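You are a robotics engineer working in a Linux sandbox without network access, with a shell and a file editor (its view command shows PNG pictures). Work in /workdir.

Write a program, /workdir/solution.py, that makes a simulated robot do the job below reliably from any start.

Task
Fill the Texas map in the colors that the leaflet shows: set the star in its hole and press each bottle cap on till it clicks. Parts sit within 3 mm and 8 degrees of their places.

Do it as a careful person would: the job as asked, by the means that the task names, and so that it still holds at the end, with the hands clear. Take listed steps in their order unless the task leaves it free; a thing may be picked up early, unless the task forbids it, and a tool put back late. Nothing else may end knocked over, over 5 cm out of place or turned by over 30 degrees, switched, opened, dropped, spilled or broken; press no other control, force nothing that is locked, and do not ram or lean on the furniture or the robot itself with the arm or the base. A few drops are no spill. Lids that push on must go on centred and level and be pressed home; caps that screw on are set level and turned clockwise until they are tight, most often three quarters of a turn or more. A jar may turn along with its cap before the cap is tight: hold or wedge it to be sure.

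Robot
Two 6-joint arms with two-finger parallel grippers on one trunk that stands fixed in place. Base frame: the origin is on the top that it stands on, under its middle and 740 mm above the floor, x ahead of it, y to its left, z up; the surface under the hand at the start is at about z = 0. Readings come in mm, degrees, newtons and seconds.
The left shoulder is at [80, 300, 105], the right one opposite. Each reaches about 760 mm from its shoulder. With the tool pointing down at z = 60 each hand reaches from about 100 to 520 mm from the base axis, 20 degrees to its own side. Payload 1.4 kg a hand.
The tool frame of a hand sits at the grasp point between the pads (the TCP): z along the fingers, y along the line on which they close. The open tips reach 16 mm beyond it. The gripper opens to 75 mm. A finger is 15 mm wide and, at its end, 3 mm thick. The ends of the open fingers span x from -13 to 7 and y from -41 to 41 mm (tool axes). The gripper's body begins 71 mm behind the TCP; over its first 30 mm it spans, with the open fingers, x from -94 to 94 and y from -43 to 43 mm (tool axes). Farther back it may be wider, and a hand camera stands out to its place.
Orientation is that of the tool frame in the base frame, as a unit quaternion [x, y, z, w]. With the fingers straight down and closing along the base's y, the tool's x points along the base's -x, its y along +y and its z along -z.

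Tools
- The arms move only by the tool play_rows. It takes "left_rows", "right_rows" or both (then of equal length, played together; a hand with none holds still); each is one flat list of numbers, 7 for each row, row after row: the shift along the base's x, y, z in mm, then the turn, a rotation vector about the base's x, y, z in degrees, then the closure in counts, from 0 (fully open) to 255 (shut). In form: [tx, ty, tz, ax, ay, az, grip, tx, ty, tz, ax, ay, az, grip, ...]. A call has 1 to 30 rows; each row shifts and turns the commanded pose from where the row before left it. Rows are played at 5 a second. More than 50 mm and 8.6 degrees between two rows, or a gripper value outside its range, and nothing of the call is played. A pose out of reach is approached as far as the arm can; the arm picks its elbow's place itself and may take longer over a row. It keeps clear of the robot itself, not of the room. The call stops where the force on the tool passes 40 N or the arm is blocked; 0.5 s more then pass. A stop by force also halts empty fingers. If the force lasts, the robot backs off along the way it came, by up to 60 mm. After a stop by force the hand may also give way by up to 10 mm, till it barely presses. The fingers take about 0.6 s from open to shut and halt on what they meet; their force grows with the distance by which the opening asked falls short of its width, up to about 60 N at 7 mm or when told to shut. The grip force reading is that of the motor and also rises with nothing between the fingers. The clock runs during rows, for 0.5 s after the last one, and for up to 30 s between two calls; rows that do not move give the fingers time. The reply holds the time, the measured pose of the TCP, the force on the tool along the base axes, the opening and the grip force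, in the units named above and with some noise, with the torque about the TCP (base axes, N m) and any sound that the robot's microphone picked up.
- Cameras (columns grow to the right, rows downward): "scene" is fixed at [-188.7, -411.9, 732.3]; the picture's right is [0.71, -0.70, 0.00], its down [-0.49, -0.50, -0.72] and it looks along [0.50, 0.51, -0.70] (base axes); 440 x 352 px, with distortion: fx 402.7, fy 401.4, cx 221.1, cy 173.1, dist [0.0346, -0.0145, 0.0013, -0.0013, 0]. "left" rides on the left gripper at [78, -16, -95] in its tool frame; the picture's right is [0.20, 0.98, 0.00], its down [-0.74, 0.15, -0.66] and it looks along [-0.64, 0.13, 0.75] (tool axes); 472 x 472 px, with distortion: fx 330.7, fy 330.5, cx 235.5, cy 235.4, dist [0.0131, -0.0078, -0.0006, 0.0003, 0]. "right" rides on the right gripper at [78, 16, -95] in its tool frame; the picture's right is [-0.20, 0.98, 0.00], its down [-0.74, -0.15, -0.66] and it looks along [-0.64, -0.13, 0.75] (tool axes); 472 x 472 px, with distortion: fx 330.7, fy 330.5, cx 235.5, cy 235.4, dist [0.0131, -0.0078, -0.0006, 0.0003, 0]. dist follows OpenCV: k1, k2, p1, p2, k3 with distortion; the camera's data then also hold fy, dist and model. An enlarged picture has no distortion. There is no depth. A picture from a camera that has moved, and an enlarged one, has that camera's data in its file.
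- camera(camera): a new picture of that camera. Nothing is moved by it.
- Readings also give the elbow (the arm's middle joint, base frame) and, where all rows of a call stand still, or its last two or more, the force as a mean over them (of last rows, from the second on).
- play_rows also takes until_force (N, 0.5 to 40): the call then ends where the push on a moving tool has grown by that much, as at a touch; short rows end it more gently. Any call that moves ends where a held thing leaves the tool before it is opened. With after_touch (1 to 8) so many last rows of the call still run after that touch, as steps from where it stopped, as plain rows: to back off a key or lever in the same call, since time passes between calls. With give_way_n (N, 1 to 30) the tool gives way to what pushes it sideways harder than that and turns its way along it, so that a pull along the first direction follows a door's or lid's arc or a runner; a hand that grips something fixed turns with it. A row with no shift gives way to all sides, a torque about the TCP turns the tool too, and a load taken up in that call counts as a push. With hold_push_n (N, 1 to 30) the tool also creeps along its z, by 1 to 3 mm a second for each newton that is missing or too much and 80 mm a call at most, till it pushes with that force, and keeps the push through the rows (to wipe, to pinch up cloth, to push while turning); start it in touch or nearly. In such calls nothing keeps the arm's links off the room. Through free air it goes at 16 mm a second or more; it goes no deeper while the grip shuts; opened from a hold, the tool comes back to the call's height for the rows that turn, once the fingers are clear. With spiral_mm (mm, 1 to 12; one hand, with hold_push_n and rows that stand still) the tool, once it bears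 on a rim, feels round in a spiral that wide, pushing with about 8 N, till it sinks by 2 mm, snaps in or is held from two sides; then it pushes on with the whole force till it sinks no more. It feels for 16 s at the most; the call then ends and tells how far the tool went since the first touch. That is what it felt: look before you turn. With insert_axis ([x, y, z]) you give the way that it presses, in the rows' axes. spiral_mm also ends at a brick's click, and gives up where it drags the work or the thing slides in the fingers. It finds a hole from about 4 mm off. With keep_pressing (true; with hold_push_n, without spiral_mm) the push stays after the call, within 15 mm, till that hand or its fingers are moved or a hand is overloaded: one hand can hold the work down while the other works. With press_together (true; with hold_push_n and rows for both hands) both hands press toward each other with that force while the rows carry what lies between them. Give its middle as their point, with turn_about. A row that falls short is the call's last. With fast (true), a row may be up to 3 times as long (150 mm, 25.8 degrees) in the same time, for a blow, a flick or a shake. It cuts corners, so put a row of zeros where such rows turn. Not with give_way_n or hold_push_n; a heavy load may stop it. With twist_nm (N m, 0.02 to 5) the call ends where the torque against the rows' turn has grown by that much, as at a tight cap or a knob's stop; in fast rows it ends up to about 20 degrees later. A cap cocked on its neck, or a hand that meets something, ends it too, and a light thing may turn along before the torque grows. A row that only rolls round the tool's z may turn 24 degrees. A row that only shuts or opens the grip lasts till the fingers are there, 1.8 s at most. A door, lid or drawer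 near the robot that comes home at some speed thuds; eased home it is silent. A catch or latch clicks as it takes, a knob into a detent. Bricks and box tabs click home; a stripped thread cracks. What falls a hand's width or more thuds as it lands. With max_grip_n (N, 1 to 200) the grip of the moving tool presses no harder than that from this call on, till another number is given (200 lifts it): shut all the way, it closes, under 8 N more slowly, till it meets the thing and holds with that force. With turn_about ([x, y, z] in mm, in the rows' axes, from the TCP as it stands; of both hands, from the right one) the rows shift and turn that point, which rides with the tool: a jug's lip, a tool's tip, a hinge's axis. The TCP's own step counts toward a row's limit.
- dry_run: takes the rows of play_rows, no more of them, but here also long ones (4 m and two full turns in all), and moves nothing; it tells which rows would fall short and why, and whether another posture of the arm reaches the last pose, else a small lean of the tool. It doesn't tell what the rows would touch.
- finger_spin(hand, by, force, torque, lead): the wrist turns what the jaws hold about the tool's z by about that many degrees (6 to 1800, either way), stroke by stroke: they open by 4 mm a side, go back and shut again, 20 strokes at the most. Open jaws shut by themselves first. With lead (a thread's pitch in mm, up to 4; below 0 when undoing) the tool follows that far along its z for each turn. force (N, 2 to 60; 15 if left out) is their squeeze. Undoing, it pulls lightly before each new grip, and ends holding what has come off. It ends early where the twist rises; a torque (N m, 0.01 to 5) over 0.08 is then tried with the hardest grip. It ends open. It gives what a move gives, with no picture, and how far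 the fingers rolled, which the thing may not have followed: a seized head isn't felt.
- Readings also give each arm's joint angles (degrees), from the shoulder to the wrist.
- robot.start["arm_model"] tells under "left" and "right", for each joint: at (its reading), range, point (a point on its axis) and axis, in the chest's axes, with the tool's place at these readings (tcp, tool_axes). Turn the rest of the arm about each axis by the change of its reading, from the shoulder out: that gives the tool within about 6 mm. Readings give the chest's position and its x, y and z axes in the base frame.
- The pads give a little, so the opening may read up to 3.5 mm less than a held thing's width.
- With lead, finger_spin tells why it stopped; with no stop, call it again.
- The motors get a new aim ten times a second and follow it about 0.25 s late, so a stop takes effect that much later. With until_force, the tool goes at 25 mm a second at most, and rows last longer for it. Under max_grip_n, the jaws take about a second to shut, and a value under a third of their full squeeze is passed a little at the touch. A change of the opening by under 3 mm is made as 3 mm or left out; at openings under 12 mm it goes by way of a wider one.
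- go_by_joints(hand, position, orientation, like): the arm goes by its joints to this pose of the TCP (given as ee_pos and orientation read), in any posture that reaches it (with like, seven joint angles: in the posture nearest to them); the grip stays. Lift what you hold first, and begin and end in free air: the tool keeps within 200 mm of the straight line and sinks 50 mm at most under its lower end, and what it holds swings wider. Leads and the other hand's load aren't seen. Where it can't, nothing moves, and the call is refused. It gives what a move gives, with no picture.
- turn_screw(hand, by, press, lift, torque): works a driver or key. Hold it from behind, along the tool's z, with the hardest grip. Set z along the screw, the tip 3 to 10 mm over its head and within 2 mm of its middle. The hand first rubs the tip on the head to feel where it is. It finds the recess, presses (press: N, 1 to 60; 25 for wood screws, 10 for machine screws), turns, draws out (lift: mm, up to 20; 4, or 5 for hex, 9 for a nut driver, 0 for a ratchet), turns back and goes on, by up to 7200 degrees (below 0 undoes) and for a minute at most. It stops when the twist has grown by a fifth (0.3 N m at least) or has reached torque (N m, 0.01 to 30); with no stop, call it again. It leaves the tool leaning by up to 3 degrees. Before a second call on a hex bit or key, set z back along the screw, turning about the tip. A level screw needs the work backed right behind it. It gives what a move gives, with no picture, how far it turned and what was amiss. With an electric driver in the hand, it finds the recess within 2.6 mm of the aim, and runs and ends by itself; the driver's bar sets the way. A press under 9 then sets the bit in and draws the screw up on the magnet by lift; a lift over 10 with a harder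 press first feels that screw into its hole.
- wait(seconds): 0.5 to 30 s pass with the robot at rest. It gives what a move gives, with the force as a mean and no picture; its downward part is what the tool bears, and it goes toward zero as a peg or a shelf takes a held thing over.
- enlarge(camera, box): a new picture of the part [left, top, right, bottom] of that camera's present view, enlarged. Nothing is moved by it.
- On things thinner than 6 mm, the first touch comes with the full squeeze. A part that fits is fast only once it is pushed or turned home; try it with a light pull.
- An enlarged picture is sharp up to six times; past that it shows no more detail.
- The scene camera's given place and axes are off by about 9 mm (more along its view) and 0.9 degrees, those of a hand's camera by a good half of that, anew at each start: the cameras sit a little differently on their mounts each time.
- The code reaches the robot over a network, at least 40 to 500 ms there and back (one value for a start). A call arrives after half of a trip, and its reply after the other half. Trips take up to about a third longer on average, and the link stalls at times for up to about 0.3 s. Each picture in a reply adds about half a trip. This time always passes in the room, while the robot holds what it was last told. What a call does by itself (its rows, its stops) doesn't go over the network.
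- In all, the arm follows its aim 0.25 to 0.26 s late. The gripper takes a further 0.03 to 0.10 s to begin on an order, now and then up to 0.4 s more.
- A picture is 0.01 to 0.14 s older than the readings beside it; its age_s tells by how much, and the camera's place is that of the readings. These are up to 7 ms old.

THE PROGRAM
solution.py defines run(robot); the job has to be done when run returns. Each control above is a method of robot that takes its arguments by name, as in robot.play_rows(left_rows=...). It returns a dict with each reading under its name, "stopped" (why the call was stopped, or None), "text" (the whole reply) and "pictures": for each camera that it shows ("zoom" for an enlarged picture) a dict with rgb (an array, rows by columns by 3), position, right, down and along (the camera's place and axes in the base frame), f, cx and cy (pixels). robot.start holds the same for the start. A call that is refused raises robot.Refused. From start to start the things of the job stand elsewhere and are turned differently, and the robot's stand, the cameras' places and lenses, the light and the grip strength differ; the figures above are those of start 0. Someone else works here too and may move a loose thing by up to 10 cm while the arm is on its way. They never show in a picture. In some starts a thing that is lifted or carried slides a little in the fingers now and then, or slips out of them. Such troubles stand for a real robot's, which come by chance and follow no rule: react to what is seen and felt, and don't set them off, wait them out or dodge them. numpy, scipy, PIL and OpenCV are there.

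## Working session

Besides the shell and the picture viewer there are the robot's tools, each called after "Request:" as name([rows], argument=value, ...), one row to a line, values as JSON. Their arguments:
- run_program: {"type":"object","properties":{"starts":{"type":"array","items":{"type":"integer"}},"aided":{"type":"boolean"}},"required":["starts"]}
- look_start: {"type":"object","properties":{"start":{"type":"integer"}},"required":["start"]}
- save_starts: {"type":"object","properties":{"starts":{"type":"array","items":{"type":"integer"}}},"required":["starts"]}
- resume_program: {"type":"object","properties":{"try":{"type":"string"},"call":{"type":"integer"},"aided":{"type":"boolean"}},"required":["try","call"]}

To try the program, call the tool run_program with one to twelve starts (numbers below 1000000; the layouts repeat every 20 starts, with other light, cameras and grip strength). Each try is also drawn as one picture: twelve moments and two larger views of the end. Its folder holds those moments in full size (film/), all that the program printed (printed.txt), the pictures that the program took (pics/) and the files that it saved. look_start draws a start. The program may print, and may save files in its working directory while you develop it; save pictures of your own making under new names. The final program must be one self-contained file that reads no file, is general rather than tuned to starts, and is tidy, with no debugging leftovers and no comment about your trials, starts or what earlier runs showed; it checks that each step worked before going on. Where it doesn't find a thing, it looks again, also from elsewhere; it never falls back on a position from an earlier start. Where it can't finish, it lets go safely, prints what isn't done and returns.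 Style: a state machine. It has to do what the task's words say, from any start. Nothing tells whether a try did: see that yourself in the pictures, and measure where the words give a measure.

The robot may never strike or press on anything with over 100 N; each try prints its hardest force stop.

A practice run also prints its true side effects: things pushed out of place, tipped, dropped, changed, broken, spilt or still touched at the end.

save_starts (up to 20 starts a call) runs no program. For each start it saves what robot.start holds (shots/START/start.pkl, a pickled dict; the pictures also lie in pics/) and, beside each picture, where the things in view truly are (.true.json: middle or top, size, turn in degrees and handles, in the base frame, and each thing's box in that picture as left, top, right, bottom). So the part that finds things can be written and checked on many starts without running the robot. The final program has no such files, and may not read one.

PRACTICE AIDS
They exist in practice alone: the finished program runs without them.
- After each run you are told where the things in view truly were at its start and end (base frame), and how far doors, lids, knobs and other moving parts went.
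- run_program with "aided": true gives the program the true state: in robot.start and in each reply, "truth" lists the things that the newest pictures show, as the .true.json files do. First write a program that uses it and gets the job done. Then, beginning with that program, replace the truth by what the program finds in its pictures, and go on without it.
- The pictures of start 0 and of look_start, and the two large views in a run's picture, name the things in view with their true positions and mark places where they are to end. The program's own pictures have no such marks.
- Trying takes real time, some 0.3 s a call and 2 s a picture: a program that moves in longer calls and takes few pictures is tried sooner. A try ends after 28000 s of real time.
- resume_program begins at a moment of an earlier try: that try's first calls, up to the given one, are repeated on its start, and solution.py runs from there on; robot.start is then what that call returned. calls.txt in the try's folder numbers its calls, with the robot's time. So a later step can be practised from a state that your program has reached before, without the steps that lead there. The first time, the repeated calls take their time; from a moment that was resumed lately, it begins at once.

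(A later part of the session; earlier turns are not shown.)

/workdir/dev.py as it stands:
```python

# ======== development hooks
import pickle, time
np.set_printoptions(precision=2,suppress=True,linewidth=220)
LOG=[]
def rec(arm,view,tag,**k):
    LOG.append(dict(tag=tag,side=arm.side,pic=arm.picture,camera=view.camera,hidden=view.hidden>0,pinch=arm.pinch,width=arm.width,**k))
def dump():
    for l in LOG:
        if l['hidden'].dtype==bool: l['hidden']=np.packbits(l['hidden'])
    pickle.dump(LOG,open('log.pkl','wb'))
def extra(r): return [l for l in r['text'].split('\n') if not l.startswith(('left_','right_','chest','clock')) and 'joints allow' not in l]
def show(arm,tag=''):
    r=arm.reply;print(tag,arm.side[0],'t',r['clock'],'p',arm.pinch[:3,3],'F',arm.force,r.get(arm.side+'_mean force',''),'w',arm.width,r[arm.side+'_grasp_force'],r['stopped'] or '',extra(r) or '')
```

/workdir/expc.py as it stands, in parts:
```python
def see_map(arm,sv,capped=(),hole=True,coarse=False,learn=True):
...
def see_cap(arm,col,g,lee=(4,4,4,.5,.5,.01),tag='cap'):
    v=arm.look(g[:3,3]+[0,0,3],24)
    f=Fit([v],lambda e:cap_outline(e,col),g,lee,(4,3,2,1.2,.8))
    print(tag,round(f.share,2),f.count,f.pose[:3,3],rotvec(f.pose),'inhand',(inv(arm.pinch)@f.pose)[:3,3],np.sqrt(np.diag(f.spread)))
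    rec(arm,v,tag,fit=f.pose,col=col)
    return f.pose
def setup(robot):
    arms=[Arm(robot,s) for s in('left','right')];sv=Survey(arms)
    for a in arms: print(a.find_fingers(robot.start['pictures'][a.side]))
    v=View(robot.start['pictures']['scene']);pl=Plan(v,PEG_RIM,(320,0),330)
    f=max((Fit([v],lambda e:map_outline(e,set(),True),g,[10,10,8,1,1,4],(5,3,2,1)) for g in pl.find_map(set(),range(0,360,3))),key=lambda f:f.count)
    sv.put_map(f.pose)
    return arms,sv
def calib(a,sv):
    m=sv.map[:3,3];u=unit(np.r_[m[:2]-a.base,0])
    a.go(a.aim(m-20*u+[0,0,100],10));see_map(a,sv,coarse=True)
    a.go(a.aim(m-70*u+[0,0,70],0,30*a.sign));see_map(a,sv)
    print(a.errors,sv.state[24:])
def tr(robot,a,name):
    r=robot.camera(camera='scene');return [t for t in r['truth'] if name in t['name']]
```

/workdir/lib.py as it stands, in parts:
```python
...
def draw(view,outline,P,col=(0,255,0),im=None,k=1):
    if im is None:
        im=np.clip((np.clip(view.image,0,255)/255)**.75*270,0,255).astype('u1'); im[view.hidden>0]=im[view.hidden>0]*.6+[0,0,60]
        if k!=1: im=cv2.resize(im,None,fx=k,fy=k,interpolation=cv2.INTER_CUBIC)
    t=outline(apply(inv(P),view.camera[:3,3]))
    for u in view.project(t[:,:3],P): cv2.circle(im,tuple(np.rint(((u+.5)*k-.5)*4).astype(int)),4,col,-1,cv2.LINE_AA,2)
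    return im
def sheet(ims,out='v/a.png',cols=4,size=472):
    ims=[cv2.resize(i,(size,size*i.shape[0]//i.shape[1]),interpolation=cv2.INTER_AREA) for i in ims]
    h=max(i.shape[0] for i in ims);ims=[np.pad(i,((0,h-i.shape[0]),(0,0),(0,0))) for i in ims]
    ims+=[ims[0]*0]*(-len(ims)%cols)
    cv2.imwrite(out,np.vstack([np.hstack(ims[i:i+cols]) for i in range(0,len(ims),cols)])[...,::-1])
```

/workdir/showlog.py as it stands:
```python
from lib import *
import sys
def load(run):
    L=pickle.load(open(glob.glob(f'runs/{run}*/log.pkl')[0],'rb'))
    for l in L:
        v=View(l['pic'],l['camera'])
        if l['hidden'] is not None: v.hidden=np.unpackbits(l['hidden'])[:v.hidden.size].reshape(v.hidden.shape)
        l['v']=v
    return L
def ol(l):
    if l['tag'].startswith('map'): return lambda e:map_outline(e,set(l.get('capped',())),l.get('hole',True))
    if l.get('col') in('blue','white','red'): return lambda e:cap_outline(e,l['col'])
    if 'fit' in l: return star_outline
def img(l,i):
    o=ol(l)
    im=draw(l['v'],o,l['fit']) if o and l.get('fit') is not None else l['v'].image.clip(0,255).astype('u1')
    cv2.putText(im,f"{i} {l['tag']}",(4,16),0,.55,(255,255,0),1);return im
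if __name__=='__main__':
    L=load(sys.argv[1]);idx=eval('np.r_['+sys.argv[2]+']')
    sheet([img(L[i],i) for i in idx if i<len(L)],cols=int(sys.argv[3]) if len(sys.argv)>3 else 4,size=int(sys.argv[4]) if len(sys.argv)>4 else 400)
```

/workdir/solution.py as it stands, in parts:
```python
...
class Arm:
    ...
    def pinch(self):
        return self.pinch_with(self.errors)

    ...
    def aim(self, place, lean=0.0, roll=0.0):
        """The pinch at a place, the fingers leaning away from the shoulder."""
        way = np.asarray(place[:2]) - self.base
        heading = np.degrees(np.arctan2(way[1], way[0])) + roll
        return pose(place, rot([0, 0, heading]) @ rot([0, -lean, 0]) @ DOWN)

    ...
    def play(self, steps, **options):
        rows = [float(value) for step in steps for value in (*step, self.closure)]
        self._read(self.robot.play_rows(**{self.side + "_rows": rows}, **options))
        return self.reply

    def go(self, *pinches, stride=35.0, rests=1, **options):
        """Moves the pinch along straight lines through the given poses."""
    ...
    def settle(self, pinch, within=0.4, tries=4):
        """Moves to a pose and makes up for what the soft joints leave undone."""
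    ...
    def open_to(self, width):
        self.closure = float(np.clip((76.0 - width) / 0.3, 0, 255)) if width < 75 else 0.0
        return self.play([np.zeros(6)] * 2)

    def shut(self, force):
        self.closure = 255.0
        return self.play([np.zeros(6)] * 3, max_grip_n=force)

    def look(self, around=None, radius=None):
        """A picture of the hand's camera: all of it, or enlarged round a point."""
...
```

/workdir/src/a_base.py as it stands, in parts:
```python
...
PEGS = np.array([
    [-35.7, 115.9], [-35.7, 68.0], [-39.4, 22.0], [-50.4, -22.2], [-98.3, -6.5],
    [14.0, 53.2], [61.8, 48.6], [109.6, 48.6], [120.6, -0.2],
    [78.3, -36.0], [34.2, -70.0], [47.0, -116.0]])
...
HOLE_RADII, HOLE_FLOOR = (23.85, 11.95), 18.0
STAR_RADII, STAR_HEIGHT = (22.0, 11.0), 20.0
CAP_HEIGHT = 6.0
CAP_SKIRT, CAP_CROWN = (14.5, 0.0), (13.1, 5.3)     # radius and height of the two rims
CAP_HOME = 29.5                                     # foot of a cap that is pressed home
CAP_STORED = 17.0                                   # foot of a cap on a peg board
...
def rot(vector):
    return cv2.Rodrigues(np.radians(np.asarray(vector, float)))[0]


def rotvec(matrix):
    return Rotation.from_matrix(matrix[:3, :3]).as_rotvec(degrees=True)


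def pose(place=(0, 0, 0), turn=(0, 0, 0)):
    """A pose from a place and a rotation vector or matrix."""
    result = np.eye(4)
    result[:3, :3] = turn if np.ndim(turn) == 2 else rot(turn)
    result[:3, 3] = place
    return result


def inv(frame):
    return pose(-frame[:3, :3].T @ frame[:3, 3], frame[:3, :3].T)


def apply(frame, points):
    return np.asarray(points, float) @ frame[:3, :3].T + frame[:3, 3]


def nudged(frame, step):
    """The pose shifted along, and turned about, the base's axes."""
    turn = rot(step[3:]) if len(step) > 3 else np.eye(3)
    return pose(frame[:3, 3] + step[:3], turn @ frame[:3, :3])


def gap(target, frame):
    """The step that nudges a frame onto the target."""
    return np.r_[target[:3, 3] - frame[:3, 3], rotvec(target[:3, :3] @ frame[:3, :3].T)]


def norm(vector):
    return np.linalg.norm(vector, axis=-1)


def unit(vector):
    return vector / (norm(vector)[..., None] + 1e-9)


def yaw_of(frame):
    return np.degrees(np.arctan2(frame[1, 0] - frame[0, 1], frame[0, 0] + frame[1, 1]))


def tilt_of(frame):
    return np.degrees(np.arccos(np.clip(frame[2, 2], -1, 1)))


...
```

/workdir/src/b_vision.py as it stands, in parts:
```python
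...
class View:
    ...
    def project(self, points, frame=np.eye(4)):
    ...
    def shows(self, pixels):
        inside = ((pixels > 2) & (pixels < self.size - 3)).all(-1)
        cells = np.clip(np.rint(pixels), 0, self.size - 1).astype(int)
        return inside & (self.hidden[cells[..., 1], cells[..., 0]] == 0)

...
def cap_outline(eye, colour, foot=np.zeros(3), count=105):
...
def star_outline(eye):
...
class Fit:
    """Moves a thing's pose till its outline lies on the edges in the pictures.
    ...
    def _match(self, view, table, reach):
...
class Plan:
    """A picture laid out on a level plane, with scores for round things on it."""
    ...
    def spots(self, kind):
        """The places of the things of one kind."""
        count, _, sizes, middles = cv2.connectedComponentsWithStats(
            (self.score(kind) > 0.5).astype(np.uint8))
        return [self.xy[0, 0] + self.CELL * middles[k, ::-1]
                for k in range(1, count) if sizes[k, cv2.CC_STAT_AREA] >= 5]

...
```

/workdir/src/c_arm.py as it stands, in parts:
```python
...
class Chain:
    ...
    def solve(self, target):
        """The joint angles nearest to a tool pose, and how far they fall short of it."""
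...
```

View /workdir/v/a.png

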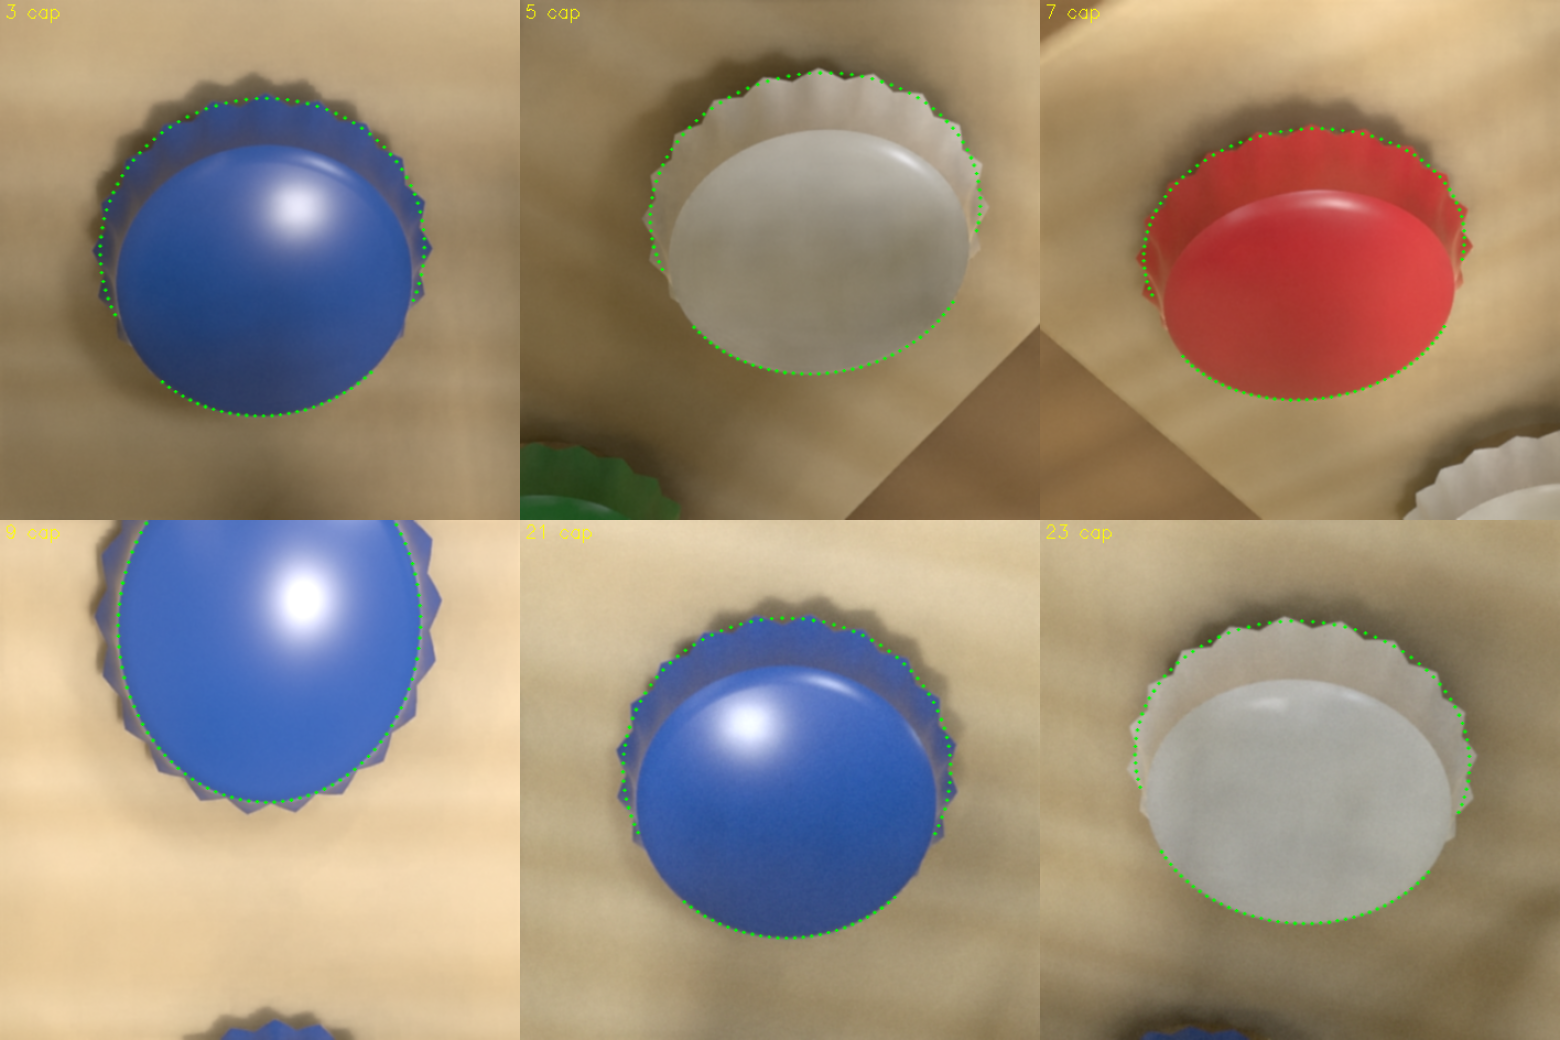

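```bash
cd /workdir && cat > t13.py <<'E'
from showlog import *
import lib
from scipy.optimize import least_squares
G=lib.__dict__
def caps_of(l):
    T={tuple(t['centre']):t for t in l['truth']}.values()
    sg=1 if l['side']=='left' else -1
    cs=[t for t in T if 'crown' in t['name'] and t['centre'][1]*sg>0 and 'green' not in t['name']]
    yaw=cs[0]['yaw']+90;c0=np.array(cs[0]['centre'][:2])
    Rm=rot([0,0,yaw])[:2,:2]
    g=[np.r_[np.rint((np.array(t['centre'][:2])-c0)@Rm/52)*52,0] for t in cs]
    return g,[t['name'].split()[0] for t in cs],pose(np.r_[c0,17]+l['shift'],[0,0,yaw])
data=[]
for run in('007_start2','007_start3'):
    L=load(run)
    for i,l in enumerate(L):
        if l['tag']=='board':
            g,cols,P=caps_of(l);z=L[i+1]
            k=np.argmin([norm(apply(P,x)[:2]-z['fit'][:2,3]) for x in g])
            # start from the zoom's ray at z=17
            c=z['camera'][:3,3];p=z['fit'][:3,3]+[0,0,3];p=c+(p-c)*(20-c[2])/(p[2]-c[2])
            P=nudged(P,np.r_[p[:2]-apply(P,g[k])[:2],0])
            data.append(dict(w=l['v'],z=z['v'],g=g,cols=cols,P=P,k=k,run=run,i=i))
def outl(d): return lambda e:np.vstack([cap_outline(e,c,x) for c,x in zip(d['cols'],d['g'])])
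shape=np.array([15.1,13.6,5.3])
def setshape(s): G['CAP_SKIRT']=(s[0],0.);G['CAP_CROWN']=(s[1],s[2])
for it in range(4):
    setshape(shape);A=np.zeros((3,3));b=np.zeros(3)
    for d in data:
        f=Fit([d['w'],d['z']],outl(d),d['P'],[10,10,10,2,2,3],(4,3,2,1.2,.8) if it==0 else (1.5,1,.8));d['P']=f.pose
        # shape slopes
        Js=[];rs=[];ws=[]
        for v in (d['w'],d['z']):
            eye=apply(inv(f.pose),v.camera[:3,3])
            for c,x in zip(d['cols'],d['g']):
                t=cap_outline(eye,c,x);keep=v.shows(v.project(apply(f.pose,t[:,:3])))
                if keep.sum()<30: continue
                sl,m,n,cl,_=f._match(v,t,.8);t=t[keep]
                out=unit((t[:,:3]-x)*[1,1,0])@f.pose[:3,:3].T;sk=t[:,2]<1
                rad=(sl[:,:3]*out).sum(1)
                Js.append(np.c_[sl,rad*sk,rad*~sk,sl[:,2]*~sk]);rs.append(m);ws.append(cl/(n**2+(m/1.5)**2))
        J=np.vstack(Js);r=np.concatenate(rs);w=np.concatenate(ws)
        H=J.T*w@J+np.diag([0,0,0,.25,.25,0,0,0,0]);g=J.T*w@r
        Hi=np.linalg.inv(H[:6,:6]);a=H[6:,6:]-H[6:,:6]@Hi@H[:6,6:];bb=g[6:]-H[6:,:6]@Hi@g[:6]
        if len(Js)>=4: A+=a;b+=bb
        if it==3: print(d['run'],d['i'],len(Js),round(f.share,2),f.count,apply(f.pose,d['g'][d['k']]),rotvec(f.pose),shape+np.linalg.solve(a+np.diag([0,0,30]),bb))
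    shape=shape+np.linalg.solve(A,b);print(shape,np.sqrt(np.diag(np.linalg.inv(A))))
setshape(shape)
for d in data:
    c=apply(d['P'],d['g'][d['k']]);col=d['cols'][d['k']]
    f=Fit([d['z']],lambda e:cap_outline(e,col),pose(c),[4,4,4,.5,.5,.01],(2,1.2,.8));print(col,f.pose[:3,3]-c)
E
python3 t13.py
```

```text
[15.34 13.63  5.78] [0.01 0.03 0.04]
[15.45 13.65  5.78] [0.01 0.03 0.04]
[15.5  13.66  5.75] [0.01 0.03 0.04]
007_start2 2 5 0.98 486 [ 262.52 -259.27   16.09] [-0.28  0.56 -1.18] [15.54 13.81  5.63]
007_start2 4 6 1.0 457 [ 263.39 -206.63   15.96] [ 0.28  0.47 -0.96] [15.57 13.64  5.61]
007_start2 6 5 1.0 538 [ 263.86 -310.95   15.35] [-0.53  0.23 -1.38] [15.57 13.61  5.7 ]
007_start2 8 6 0.98 413 [ 262.33 -257.75   15.43] [-0.64 -0.44 -0.87] [15.5  13.78  5.74]
007_start2 20 8 1.0 655 [256.06 285.36  17.85] [ 0.31  0.57 -0.35] [15.54 13.73  5.58]
007_start2 22 8 0.99 664 [257.72 233.17  18.56] [ 0.26  0.5  -0.11] [15.58 13.58  5.81]
007_start2 24 8 0.98 683 [256.5  338.61  18.63] [ 0.53  0.39 -0.21] [15.5  13.42  5.99]
007_start2 26 9 0.99 572 [256.92 286.72  16.55] [ 0.71  0.4  -0.19] [15.41 13.71  5.65]
007_start3 2 6 0.97 537 [ 178.68 -307.93   16.56] [-0.42  0.54 -0.89] [15.51 13.77  5.69]
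007_start3 4 6 0.99 553 [ 179.11 -256.48   16.57] [-0.34  0.63 -0.86] [15.54 13.65  5.7 ]
007_start3 6 5 0.92 435 [ 180.35 -360.43   15.96] [-0.7   0.46 -0.85] [15.57 13.57  5.71]
007_start3 8 6 0.98 453 [ 179.17 -307.61   15.97] [-1.07  0.31 -1.15] [15.5  13.73  5.75]
007_start3 20 8 1.0 732 [161.61 233.98  18.03] [0.77 0.6  0.73] [15.55 13.75  5.55]
007_start3 22 6 1.0 523 [164.17 180.67  18.58] [0.56 0.14 1.18] [15.6  13.59  5.69]
007_start3 24 9 1.0 695 [162.41 285.05  19.64] [0.63 0.27 0.79] [15.55 13.68  5.65]
007_start3 26 8 0.99 590 [161.99 235.93  17.6 ] [0.41 0.58 0.67] [15.46 13.71  5.65]
[15.52 13.65  5.75] [0.01 0.03 0.04]
blue [0.05 0.15 0.23]
white [-0.04  0.03  0.13]
red [0.06 0.04 0.15]
blue [ 0.13  0.44 -1.59]
blue [0.08 0.09 0.16]
white [-0.06  0.1   0.18]
red [-0.02  0.1   0.2 ]
blue [ 0.96  0.93 -8.87]
blue [0.11 0.15 0.28]
white [ 0.25  0.07 -0.22]
red [ 0.13 -0.12 -0.  ]
blue [ 0.54  0.08 -1.94]
blue [0.14 0.16 0.16]
white [-0.05  0.16  0.25]
red [-0.35 -0.01  0.88]
blue [  2.06  -1.72 -15.13]
```

```bash
cd /workdir && sed -i 's/CAP_SKIRT, CAP_CROWN = (14.5, 0.0), (13.1, 5.3) /CAP_SKIRT, CAP_CROWN = (15.53, 0.0), (13.66, 5.72)/' src/a_base.py && cat > t14.py <<'E'
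from showlog import *
ims=[]
for run in('007_start2','007_start3'):
    L=load(run)
    for i,l in enumerate(L):
        if l['tag']=='starzoom':
            t=l['truth'];print(t);v=l['v'];w=L[i-1]['v']
            sp=Plan(w,25,np.array(t['centre'])+l['shift'],60).spots('gold');print(sp,np.array(t['centre'])+l['shift'])
            c=np.array(t['centre'])+l['shift'];best=None;t0=time.time()
            for tl in ((0,),(0,15,30))[1]:
              for yaw in range(0,72,12):
                g=pose(c,rot([0,tl,0])@rot([0,0,yaw]))@pose([0,0,-10])
                f=Fit([v],star_outline,g,[5,5,5,10,10,10],(5,4,3,2,1.2,.8))
                if best is None or f.share>best.share: best=f
            f=best;print(round(f.share,2),f.count,apply(f.pose,[0,0,10]),f.pose[:3,2],tilt_of(f.pose).round(1),yaw_of(f.pose).round(1),np.sqrt(np.diag(f.spread)),time.time()-t0)
            ims.append(draw(v,star_outline,f.pose))
sheet(ims,cols=4,size=400)
E
python3 t14.py | grep -v name
```

```text
[array([ 366.26, -259.82])] [ 372.53 -260.36   22.  ]
0.94 103 [ 368.04 -259.91   17.34] [0.03 0.02 1.  ] 1.8 -19.4 [0.1  0.05 0.28 0.19 0.22 0.08] 0.30993175506591797
[array([ 367.43, -259.65])] [ 372.53 -260.36   22.  ]
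0.94 103 [ 369.33 -259.18   17.98] [0.02 0.01 1.  ] 1.1 52.8 [0.12 0.05 0.21 0.18 0.22 0.09] 0.31834936141967773
[array([ 366.05, -260.99])] [ 372.53 -260.36   22.  ]
0.8 90 [ 367.73 -258.63   17.55] [0.01 0.03 1.  ] 2.0 -19.0 [0.09 0.09 0.25 0.23 0.22 0.11] 0.32625269889831543
[array([ 367.02, -258.11])] [ 372.53 -260.36   22.  ]
0.9 100 [ 369.89 -260.39   18.03] [ 0.01 -0.    1.  ] 0.7 52.9 [0.11 0.1  0.21 0.21 0.21 0.11] 0.3291921615600586
[array([ 319.87, -240.96])] [ 323.9  -239.53   18.  ]
0.86 91 [ 324.13 -240.8    13.67] [0.5  0.   0.86] 30.2 88.9 [0.12 0.05 0.25 0.24 0.19 0.1 ] 0.3490431308746338
[array([ 318.24, -240.44])] [ 323.9  -239.53   18.  ]
0.79 82 [ 325.54 -239.94   13.54] [ 0.5  -0.01  0.87] 30.0 16.9 [0.16 0.05 0.21 0.23 0.18 0.13] 0.3201022148132324
[array([ 320.54, -243.61])] [ 323.9  -239.53   18.  ]
0.91 98 [ 324.27 -240.28   13.82] [0.5  0.   0.86] 30.2 16.5 [0.11 0.09 0.24 0.22 0.21 0.09] 0.32962942123413086
[array([ 320.6 , -238.71])] [ 323.9  -239.53   18.  ]
0.8 85 [ 326.93 -242.04   13.23] [0.51 0.01 0.86] 30.5 17.0 [0.14 0.12 0.23 0.24 0.2  0.11] 0.32430005073547363
```

View /workdir/v/a.png

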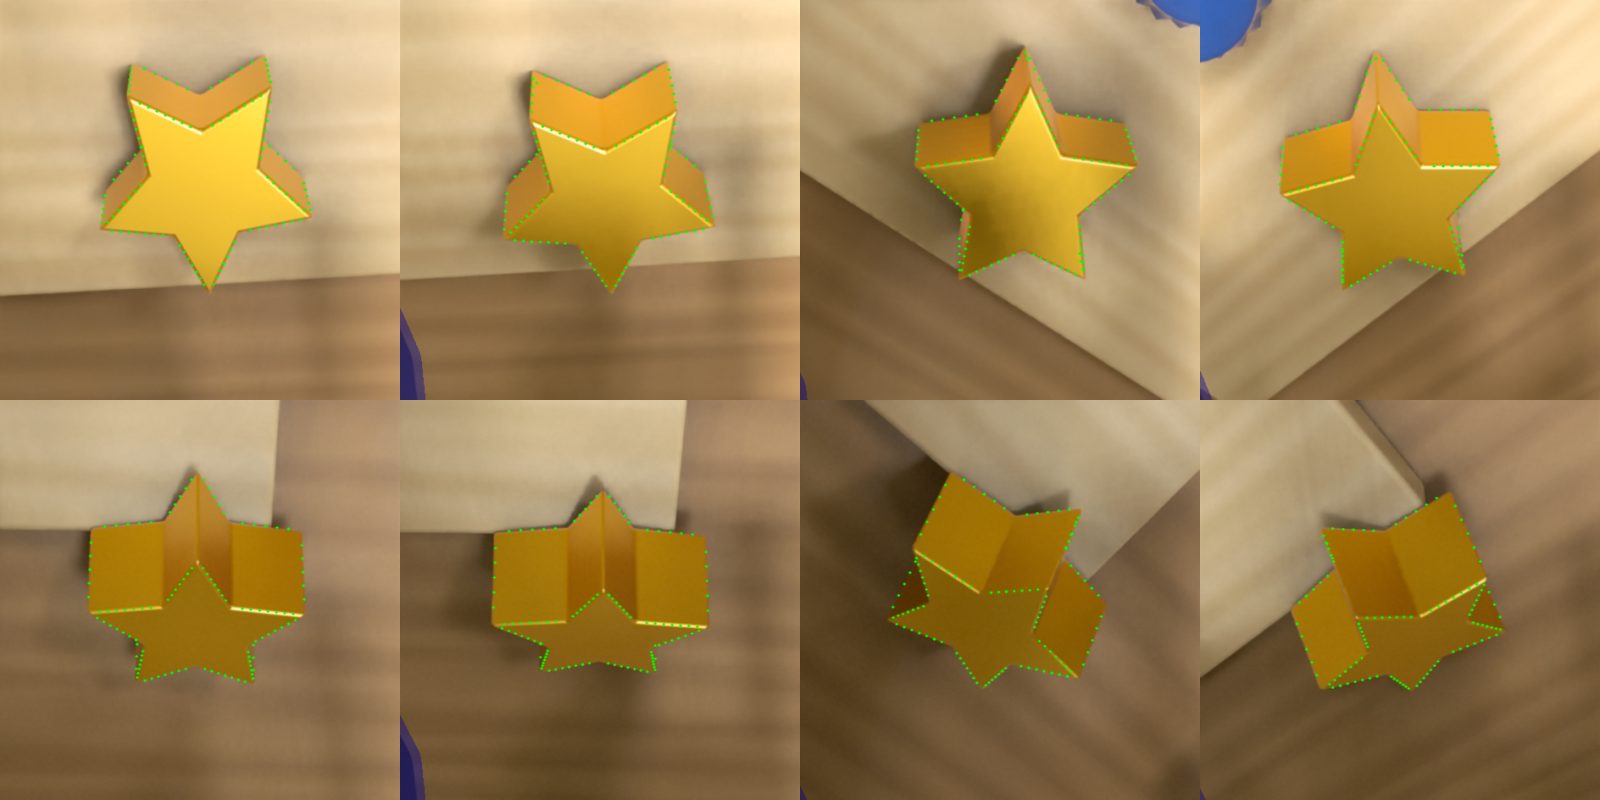

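```bash
cd /workdir && cat > t15.py <<'E'
from showlog import *
import lib
from scipy.optimize import least_squares
G=lib.__dict__
exec(open('t13.py').read().split('data=[]')[0].split('G=lib.__dict__')[1])
L=load('007_start2');g,cols,P=caps_of(L[2]);P=nudged(P,[-4,1,-1])
for i,l in enumerate(L):
    if l['tag']=='starzoom':
        w=L[i-1]['v'];v=l['v'];t=l['truth']
        f=Fit([w],lambda e:np.vstack([cap_outline(e,c,x) for c,x in zip(cols,g)]),P,[10,10,10,1,1,3],(6,5,4,3,2,1.2,.8));B=f.pose
        print('board',round(f.share,2),f.count,B[:3,3],rotvec(B),np.sqrt(np.diag(f.spread)))
        c=np.array(t['centre'])+l['shift']
        s=max((Fit([v],star_outline,pose(c-[4,0,14],[0,0,y]),[5,5,5,3,3,10],(5,4,3,2,1.2,.8)) for y in range(0,72,12)),key=lambda f:f.share)
        print(' star on board',(inv(B)@s.pose)[:3,3]+[0,0,17])
        # shape scan with star on the plane
        res=[]
        for ro in (21.4,21.7,22,22.3):
          for ri in (10,10.25,10.5,10.75,11):
            for h in (19,19.5,20):
                G['STAR_RADII']=(ro,ri);G['STAR_HEIGHT']=h
                f=Fit([v],star_outline,s.pose,[5,5,5,3,3,10],(1.2,.8,.8))
                tb=star_outline(apply(inv(f.pose),v.camera[:3,3]));sl,m,n,cl,_=f._match(v,tb,.8)
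                res.append((np.mean(np.minimum(np.abs(m/n),2)**2),ro,ri,h,(inv(B)@f.pose)[2,3]+17,tilt_of(inv(B)@f.pose)))
        G['STAR_RADII']=(22,11);G['STAR_HEIGHT']=20
        res=np.array(sorted(res));print(res[:6]);print(res[np.abs(res[:,4]-12)<.6][:3])
E
python3 t15.py
```

```text
board 0.97 73 [ 261.66 -206.01   17.39] [-0.35 -0.1  -0.27] [0.39 0.27 2.04 0.92 0.99 0.24]
 star on board [106.36 -53.51   6.44]
[[ 0.6  21.4  10.5  19.5  12.76  1.72]
 [ 0.6  22.   10.75 20.    7.72  1.71]
 [ 0.62 21.4  10.5  20.   12.07  1.24]
 [ 0.68 21.4  10.5  19.   13.43  2.12]
 [ 0.68 22.3  11.   20.    4.97  1.94]
 [ 0.7  21.7  10.75 20.    9.28  1.5 ]]
[[ 0.62 21.4  10.5  20.   12.07  1.24]
 [ 0.81 21.4  10.75 19.   12.16  2.14]
 [ 0.81 21.4  10.75 19.5  11.43  1.68]]
board 0.98 102 [ 263.76 -205.57   15.94] [-0.06 -0.34 -0.78] [0.44 0.25 1.38 0.65 0.93 0.26]
 star on board [106.05 -52.23   8.38]
[[ 0.6  21.4  10.5  20.   12.54  0.86]
 [ 0.61 21.7  10.75 20.   10.43  1.08]
 [ 0.68 21.4  10.5  19.5  13.3   1.19]
 [ 0.72 22.   11.   20.    8.42  1.47]
 [ 0.78 21.7  10.75 19.5  11.32  1.53]
 [ 0.78 21.4  10.75 19.5  12.55  1.41]]
[[ 0.6  21.4  10.5  20.   12.54  0.86]
 [ 0.78 21.4  10.75 19.5  12.55  1.41]
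 [ 0.84 21.4  10.75 20.   11.64  1.01]]
board 0.78 113 [ 261.83 -202.14    9.35] [2.88 4.4  1.52] [0.12 0.17 0.41 0.82 0.63 0.17]
 star on board [103.95 -59.01  25.84]
[[ 1.22 21.4  10.5  20.   30.61  5.  ]
 [ 1.28 21.7  10.75 20.   28.26  5.12]
 [ 1.28 21.4  10.5  19.5  31.29  4.94]
 [ 1.32 22.   11.   19.5  26.6   5.56]
 [ 1.34 22.   11.   20.   25.92  5.38]
 [ 1.35 21.7  10.75 19.5  28.91  5.19]]
[]
board 0.99 199 [ 265.41 -205.16   14.76] [-0.71 -0.16 -1.16] [0.19 0.17 0.62 0.26 0.31 0.11]
 star on board [105.43 -53.01   9.31]
[[ 0.76 21.4  10.5  19.   14.73  0.92]
 [ 0.81 22.3  11.   19.5   8.32  1.21]
 [ 0.86 21.7  10.75 19.   12.7   1.19]
 [ 0.89 22.   11.   19.   10.54  1.51]
 [ 0.89 22.   11.   19.5   9.66  0.96]
 [ 0.89 22.   10.75 19.5  10.48  0.98]]
[[ 0.99 21.7  10.5  19.5  12.56  0.68]
 [ 1.02 21.7  10.75 19.5  12.21  1.14]
 [ 1.04 21.7  11.   19.   12.    1.42]]
```

```bash
cd /workdir && sed -i 's/STAR_RADII, STAR_HEIGHT = (22.0, 11.0), 20.0/STAR_RADII, STAR_HEIGHT = (21.45, 10.55), 19.9/' src/a_base.py && cat > exp5.py <<'E'
def pick(robot,a,sv,col,c,lean,roll=0,dz=-1.0,force=20):
    a.go(a.aim(np.r_[a.pinch[:2,3],75],lean),a.aim(c+[0,0,55],lean,roll),a.aim(c+[0,0,28],lean,roll));a.open_to(46)
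    v=a.look();sp=Plan(v,21,c,120).spots(col)
    c=np.r_[min(sp,key=lambda p:norm(p-c[:2])),CAP_STORED]
    P=see_cap(a,col,pose(c));c=P[:3,3]
    a.settle(a.aim(c+[0,0,10],lean,roll))
    P=see_cap(a,col,pose(c));c=P[:3,3]
    a.settle(a.aim(c+[0,0,dz],lean,roll));show(a,'down')
    P=see_cap(a,col,pose(c))
    a.shut(force);show(a,'shut')
    H=inv(a.pinch)@P
    a.go(a.aim(c+[0,0,12],lean,roll),stride=6);a.go(a.aim(c+[0,0,50],lean,roll));show(a,'up')
    P=see_cap(a,col,a.pinch@H,(2,2,2,4,4,.01),'held')
    return inv(a.pinch)@P
def place(robot,a,sv,H,k,capped,lean,off=(0,0)):
    M=sv.map
    def at(z,M):
        p=apply(M,np.r_[PEGS[k]+off,z]);P=a.aim(p,lean);C=P@H
        # level the cap
        ax=np.cross(C[:3,2],M[:3,2]);P=nudged(P,np.r_[0,0,0,np.degrees(ax)]);C=P@H
        return nudged(P,p-C[:3,3])
    a.go(at(70,M));a.settle(at(42,M))
    for i in range(2):
        M=see_map(a,sv,capped);print(' cap in map',(inv(M)@a.pinch@H)[:3,3]-np.r_[PEGS[k],0],rotvec(inv(M)@a.pinch@H))
        a.settle(at(38,M))
    M=see_map(a,sv,capped);print(' cap in map',(inv(M)@a.pinch@H)[:3,3]-np.r_[PEGS[k],0],rotvec(inv(M)@a.pinch@H))
    return M
def state(a,M,H,k,tag=''):
    print(tag,(inv(M)@a.pinch@H)[:3,3]-np.r_[PEGS[k],0],'F',a.force,a.reply.get(a.side+'_mean force',''),'w',a.width,a.reply['stopped'] or '',extra(a.reply) or '')
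def run(robot):
  try:
    arms,sv=setup(robot);L,R=arms
    T=robot.camera(camera='scene')['truth']+robot.start['truth']
    a=R;calib(a,sv)
    d=gap(sv.map,pose([*[t for t in T if 'texas' in t['name']][0]['centre'][:2],0]))[:3]
    cs=sorted({tuple(t['centre']) for t in T if 'blue crown' in t['name'] and t['centre'][1]<0})
    H=pick(robot,a,sv,'blue',np.r_[cs[0][:2],17]+d,10)
    k=2;M=place(robot,a,sv,H,k,(),10)
    for i in range(16):
        a.play([[0,0,-2,0,0,0],np.zeros(6),np.zeros(6)]);state(a,M,H,k,i)
        if i%3==2 or 'lick' in a.reply['text']:
            c=see_cap(a,'blue',a.pinch@H,(2,2,2,4,4,.01),'held');M2=see_map(a,sv,(),learn=False);print('   seen',(inv(M2)@c)[:3,3]-np.r_[PEGS[k],0])
        if 'lick' in a.reply['text']: break
    print(a.reply['text'])
    for j in range(i-3):
        a.play([[0,0,2,0,0,0],np.zeros(6)]);state(a,M,H,k,j)
    a.open_to(44);state(a,M,H,k)
    a.go(nudged(a.pinch,[0,0,20]))
    M=see_map(a,sv,(k,));c=see_cap(a,'blue',M@pose(np.r_[PEGS[k],CAP_HOME]),(2,2,2,4,4,.01));print((inv(M)@c)[:3,3]-np.r_[PEGS[k],0])
    a.go(a.aim([260,-430,100],5))
    print(tr(robot,a,'blue'))
  finally: dump()
E
cat src/[a-y]_*.py dev.py expc.py exp5.py > solution.py
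```

```text
(no output)
```

Request:
run_program(starts=[2], aided=true)

```text
start 2: the program ran to its end; ended at 103 s after 79 calls; force stops 0; side effects: none; picture: runs/011_start2/film.png
truly, at the start (base frame, mm): texas map board middle [362.0, 3.0, 17.0], turned -92.0 degrees; lone star middle [376.0, -253.0, 22.0], turned -90.0 degrees; red crown cap middle [270.0, 335.0, 20.0], turned -90.0 degrees; blue crown cap middle [270.0, 283.0, 20.0], turned -90.0 degrees; white crown cap middle [270.0, 231.0, 20.0], turned -90.0 degrees; blue crown cap middle [322.0, 335.0, 20.0], turned -90.0 degrees; white crown cap middle [322.0, 283.0, 20.0], turned -90.0 degrees; blue crown cap middle [322.0, 231.0, 20.0], turned -90.0 degrees; red crown cap middle [374.0, 283.0, 20.0], turned -90.0 degrees; white crown cap middle [270.0, -201.0, 20.0], turned -90.0 degrees; blue crown cap middle [270.0, -253.0, 20.0], turned -90.0 degrees; red crown cap middle [270.0, -305.0, 20.0], turned -90.0 degrees; blue crown cap middle [322.0, -253.0, 20.0], turned -90.0 degrees; white crown cap middle [322.0, -305.0, 20.0], turned -90.0 degrees; green crown cap middle [374.0, 335.0, 20.0], turned -90.0 degrees; left peg board middle [322.0, 283.0, 10.0], turned -90.0 degrees
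truly, at the end (base frame, mm): texas map board middle [362.0, 3.0, 17.0], turned -92.0 degrees; lone star middle [376.0, -253.0, 22.0], turned -90.0 degrees; red crown cap middle [270.0, 335.0, 20.0], turned -90.0 degrees; blue crown cap middle [270.0, 283.0, 20.0], turned -90.0 degrees; white crown cap middle [270.0, 231.0, 20.0], turned -90.0 degrees; blue crown cap middle [322.0, 335.0, 20.0], turned -90.0 degrees; white crown cap middle [322.0, 283.0, 20.0], turned -90.0 degrees; blue crown cap middle [322.0, 231.0, 20.0], turned -90.0 degrees; red crown cap middle [374.0, 283.0, 20.0], turned -90.0 degrees; white crown cap middle [270.0, -201.0, 20.0], turned -90.0 degrees; blue crown cap middle [386.0, 41.0, 35.0], turned -55.0 degrees; red crown cap middle [270.0, -305.0, 20.0], turned -90.0 degrees; blue crown cap middle [322.0, -253.0, 20.0], turned -90.0 degrees; white crown cap middle [322.0, -305.0, 20.0], turned -90.0 degrees; green crown cap middle [374.0, 335.0, 20.0], turned -90.0 degrees; left peg board middle [322.0, 283.0, 10.0], turned -90.0 degrees
23.82] F [-1.8 -2.1 26.9] [-0.86, -1.44, 27.7] w 30.0  
clock: 78.0
left_ee_pos: [400.0, 297.6, 111.9]
left_orientation: [-0.001, 1.0, -0.001, 0.004]
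left_contact_force: [-0.4, 0.3, 0.6]
left_mean force: [0.08, 0.26, -0.08]
left_torque: [0.02, 0.0, -0.02]
left_width: 74.9
left_grasp_force: 0.0
left_joint angles: [0.3, 24.6, 0.0, 77.4, 77.5, 89.9, 0.4]
left_elbow: [190.1, 298.9, 345.1]
right_ee_pos: [379.1, 42.5, 39.0]
right_orientation: [-0.381, 0.917, 0.054, 0.102]
right_contact_force: [-1.8, -2.1, 26.9]
right_mean force: [-0.86, -1.44, 27.7]
right_torque: [-0.1, 0.25, -0.03]
right_width: 30.0
right_grasp_force: 16.1
right_joint angles: [46.6, 44.1, 0.0, 62.3, 60.3, 89.1, 1.6]
right_elbow: [200.1, -152.0, 294.9]
right joints allow a turn about the tool's z of: [120.0, -120.0]
chest position: [-0.2, -0.1, 104.8]
chest axes: [[1.0, 0.0, 0.0003], [0.0, 1.0, 0.0], [-0.0003, 0.0, 1.0]]
0 [ 1.17  0.16 24.5 ] F [-2.4 -3.5 25.4]  w 30.0  
1 [ 0.34  0.64 25.77] F [-0.5 -0.6 24.1]  w 30.0  
2 [ 0.17  0.67 26.08] F [-3.6 -4.2 20. ]  w 30.0  
3 [ 0.42  1.25 26.43] F [-3.9 -3.7 17.9]  w 30.0  
4 [ 0.    0.94 27.1 ] F [-4.6 -5.2 14.9]  w 30.0  
5 [-0.07  0.92 27.4 ] F [-5.3 -4.4 12.2]  w 30.0  
6 [-0.04  0.79 27.7 ] F [-5.5 -5.7  8.7]  w 30.0  
7 [ 0.13  1.13 28.22] F [-1.  -1.5  8.9]  w 30.0  
8 [-0.1   0.8  28.81] F [-4.6 -6.1  4.6]  w 30.0  
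9 [-0.42  0.67 29.2 ] F [-4.3 -5.   2.6]  w 30.0  
10 [-0.44  1.41 29.73] F [-3.9 -4.   1.4]  w 30.0  
11 [-0.11  1.16 30.43] F [-3.2 -2.  -0.5]  w 30.0  
 [-0.21  1.06 30.53] F [0.3 0.2 0. ] [0.54, 0.64, 0.12] w 43.9  
map right 0.87 172 [ 0.52 -0.63  0.1   0.03  0.04 -0.18] [0.05 0.04 0.06 0.05 0.06 0.03]
cap 1.0 99 [385.07  32.81  33.05] [ -0.99   0.27 -93.11] inhand [ 4.11  0.56 16.38] [0.32 0.25 0.44 0.63 0.61 0.01]
[-0.03 -0.3  32.96]
[{'name': 'blue crown cap', 'centre': [270.0, 283.0, 20.0], 'size': [30.0, 30.0, 6.0], 'yaw': -90.0, 'tilt': 0, 'foot_top_z': [17.0, 23.0]}, {'name': 'blue crown cap', 'centre': [322.0, 335.0, 20.0], 'size': [30.0, 30.0, 6.0], 'yaw': -90.0, 'tilt': 0, 'foot_top_z': [17.0, 23.0]}, {'name': 'blue crown cap', 'centre': [322.0, 231.0, 20.0], 'size': [30.0, 30.0, 6.0], 'yaw': -90.0, 'tilt': 0, 'foot_top_z': [17.0, 23.0]}, {'name': 'blue crown cap', 'centre': [386.0, 41.0, 35.0], 'size': [30.0, 30.0, 6.0], 'yaw': -55.0, 'tilt': 0, 'foot_top_z': [32.0, 38.0]}, {'name': 'blue crown cap', 'centre': [322.0, -253.0, 20.0], 'size': [30.0, 30.0, 6.0], 'yaw': -90.0, 'tilt': 0, 'foot_top_z': [17.0, 23.0]}]
```

```bash
cd /workdir && cut -c1-200 runs/011_start2/printed.txt | head -60; python3 showlog.py 011 2:18 4 390
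```

```text
True
True
map right 0.96 347 [-3.05 22.04  0.61  2.52  0.3  -1.28] [0.04 0.03 0.05 0.03 0.04 0.02]
map right 0.93 256 [-1.22 -0.15  0.1   0.05  0.35  0.09] [0.06 0.03 0.06 0.04 0.05 0.02]
[-0.03 -0.21  0.24  1.4   2.08 -0.57  0.11  0.32 -0.26 -0.09 -0.01 -0.05] [358.29  -4.42 -93.53]
cap 1.0 98 [ 263.18 -258.74   15.96] [-0.03  0.22 -0.  ] inhand [ 8.25  2.99 29.92] [0.32 0.06 0.4  0.43 0.42 0.01]
cap 1.0 99 [ 263.41 -259.18   15.85] [-0.    0.25  0.  ] inhand [ 1.43 -0.29 10.69] [0.34 0.05 0.35 0.4  0.38 0.01]
down r t 22.3 p [ 263.74 -259.33   14.97] F [-0.8 -1.1  1.2]  w 46.1 0.0  
cap 0.99 98 [ 263.01 -257.96   15.97] [-0.03  0.34 -0.  ] inhand [ 0.26  1.49 -1.06] [0.34 0.06 0.33 0.38 0.37 0.01]
shut r t 25.5 p [ 263.47 -258.9    14.9 ] F [0.4 0.1 1.4] [-0.03, -0.09, 0.34] w 30.0 16.2  
up r t 28.7 p [ 263.68 -258.52   64.81] F [-1.   0.8 -3.6]  w 30.0 16.6  
held 0.99 71 [ 263.61 -258.52   65.93] [ 1.07  1.1  -0.67] inhand [-0.14  0.02 -1.12] [0.52 0.08 0.5  0.64 0.59 0.01]
map right 0.89 175 [-0.8   1.2   0.8   0.18  0.13 -0.09] [0.05 0.04 0.06 0.05 0.05 0.03]
 cap in map [ 0.74  1.13 41.95] [  0.07  -0.16 127.94]
map right 0.84 164 [-0.7   0.75 -0.08  0.11 -0.04  0.1 ] [0.05 0.04 0.06 0.05 0.05 0.03]
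 cap in map [ 0.58  0.61 37.86] [ -0.4    0.14 127.27]
map right 0.84 167 [-0.71  0.81  0.23  0.01 -0.01  0.11] [0.05 0.04 0.06 0.05 0.05 0.03]
 cap in map [ 0.79  0.43 38.28] [  0.33  -0.18 127.12]
0 [ 0.49  0.04 36.59] F [1.9 1.6 1.6] [2.53, 2.4, 1.59] w 30.0  
1 [ 0.6  -0.09 34.79] F [2.1 2.8 1.4] [1.08, 0.52, 0.47] w 30.0  
2 [-0.51 -0.08 32.85] F [-1.5 -0.5 -0.1] [-0.6, -1.17, 0.13] w 30.0  
held 1.0 72 [384.42  34.46  32.86] [ 0.75 -0.66 34.46] inhand [-0.27  0.1  -0.93] [0.42 0.33 0.49 0.64 0.61 0.01]
map right 0.84 159 [-0.69  1.01 -0.03  0.04 -0.13  0.16] [0.05 0.04 0.06 0.05 0.05 0.03]
   seen [-0.25  0.32 32.82]
3 [-0.2  -0.06 31.76] F [3.3 2.6 3.7] [4.24, 4.5, 4.12] w 30.0  
4 [-0.4  -0.38 31.24] F [4.4 3.8 6.5] [4.9, 5.29, 7.12] w 30.0  
5 [-0.11  0.01 30.44] F [3.4 3.  7.6] [4.37, 4.97, 7.59] w 30.0  
held 0.97 71 [384.59  34.14  30.76] [ 0.55 -0.22 34.45] inhand [-0.46  0.08 -1.21] [0.43 0.34 0.49 0.62 0.6  0.01]
map right 0.85 161 [-0.62  0.27 -0.65 -0.13  0.03  0.1 ] [0.05 0.04 0.07 0.05 0.05 0.03]
   seen [-0.6   0.29 31.52]
6 [ 0.39  0.78 29.81] F [-4.8 -3.8  6.5] [-1.84, -2.31, 7.39] w 30.0  
7 [ 0.65  1.38 28.84] F [ 0.  -0.2  8.4] [-0.25, -0.18, 8.63] w 30.0  
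8 [ 0.33  1.29 28.2 ] F [ 1.2  2.9 11.3] [2.28, 2.53, 12.11] w 30.0  
held 0.97 69 [385.93  33.73  29.79] [ 0.49 -0.42 34.2 ] inhand [-0.83  0.06 -2.42] [0.45 0.35 0.5  0.63 0.6  0.01]
map right 0.84 160 [ 0.12 -0.39 -1.34 -0.14  0.21 -0.15] [0.05 0.04 0.07 0.05 0.05 0.03]
   seen [-0.96  0.6  31.32]
9 [-0.08  0.41 27.4 ] F [ 2.5  1.7 15. ] [2.57, 2.64, 15.85] w 30.0  
10 [-0.47  0.09 27.12] F [-1.6 -2.4 14.1] [-2.28, -2.52, 14.3] w 30.0  
11 [-0.37  0.1  26.82] F [ 1.5  0.5 19.8] [1.15, 0.85, 20.04] w 30.0  
held 0.97 69 [384.71  34.42  28.54] [ 0.44 -0.29 34.36] inhand [-0.77  0.05 -2.57] [0.44 0.35 0.5  0.63 0.61 0.01]
map right 0.83 159 [-0.99  0.29 -2.59 -0.19  0.33  0.01] [0.05 0.04 0.07 0.05 0.05 0.03]
   seen [-0.87  0.53 31.4 ]
12 [-0.36 -0.04 26.31] F [-1.2 -1.4 21.6] [-0.58, -1.12, 21.94] w 30.0  
13 [-0.1  -0.21 25.81] F [-0.1 -0.8 23.9] [-0.4, -0.99, 23.24] w 30.0  
14 [ 0.52 -0.12 24.8 ] F [-2.5 -4.1 26. ] [-2.97, -3.38, 25.44] w 30.0  
held 0.99 70 [384.65  33.75  26.27] [ 0.46 -0.59 34.36] inhand [-1.01  0.05 -2.26] [0.44 0.35 0.49 0.62 0.6  0.01]
map right 0.83 161 [-1.26 -0.68 -4.43 -0.4   0.35  0.  ] [0.05 0.04 0.07 0.04 0.05 0.03]
   seen [-1.08  0.72 31.12]
15 [ 1.35 -0.43 23.82] F [-1.8 -2.1 26.9] [-0.86, -1.44, 27.7] w 30.0  
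clock: 78.0
left_ee_pos: [400.0, 297.6, 111.9]
left_orientation: [-0.001, 1.0, -0.001, 0.004]
left_contact_force: [-0.4, 0.3, 0.6]
left_mean force: [0.08, 0.26, -0.08]
left_torque: [0.02, 0.0, -0.02]
left_width: 74.9
left_grasp_force: 0.0
left_joint angles: [0.3, 24.6, 0.0, 77.4, 77.5, 89.9, 0.4]
left_elbow: [190.1, 298.9, 345.1]
right_ee_pos: [379.1, 42.5, 39.0]
```

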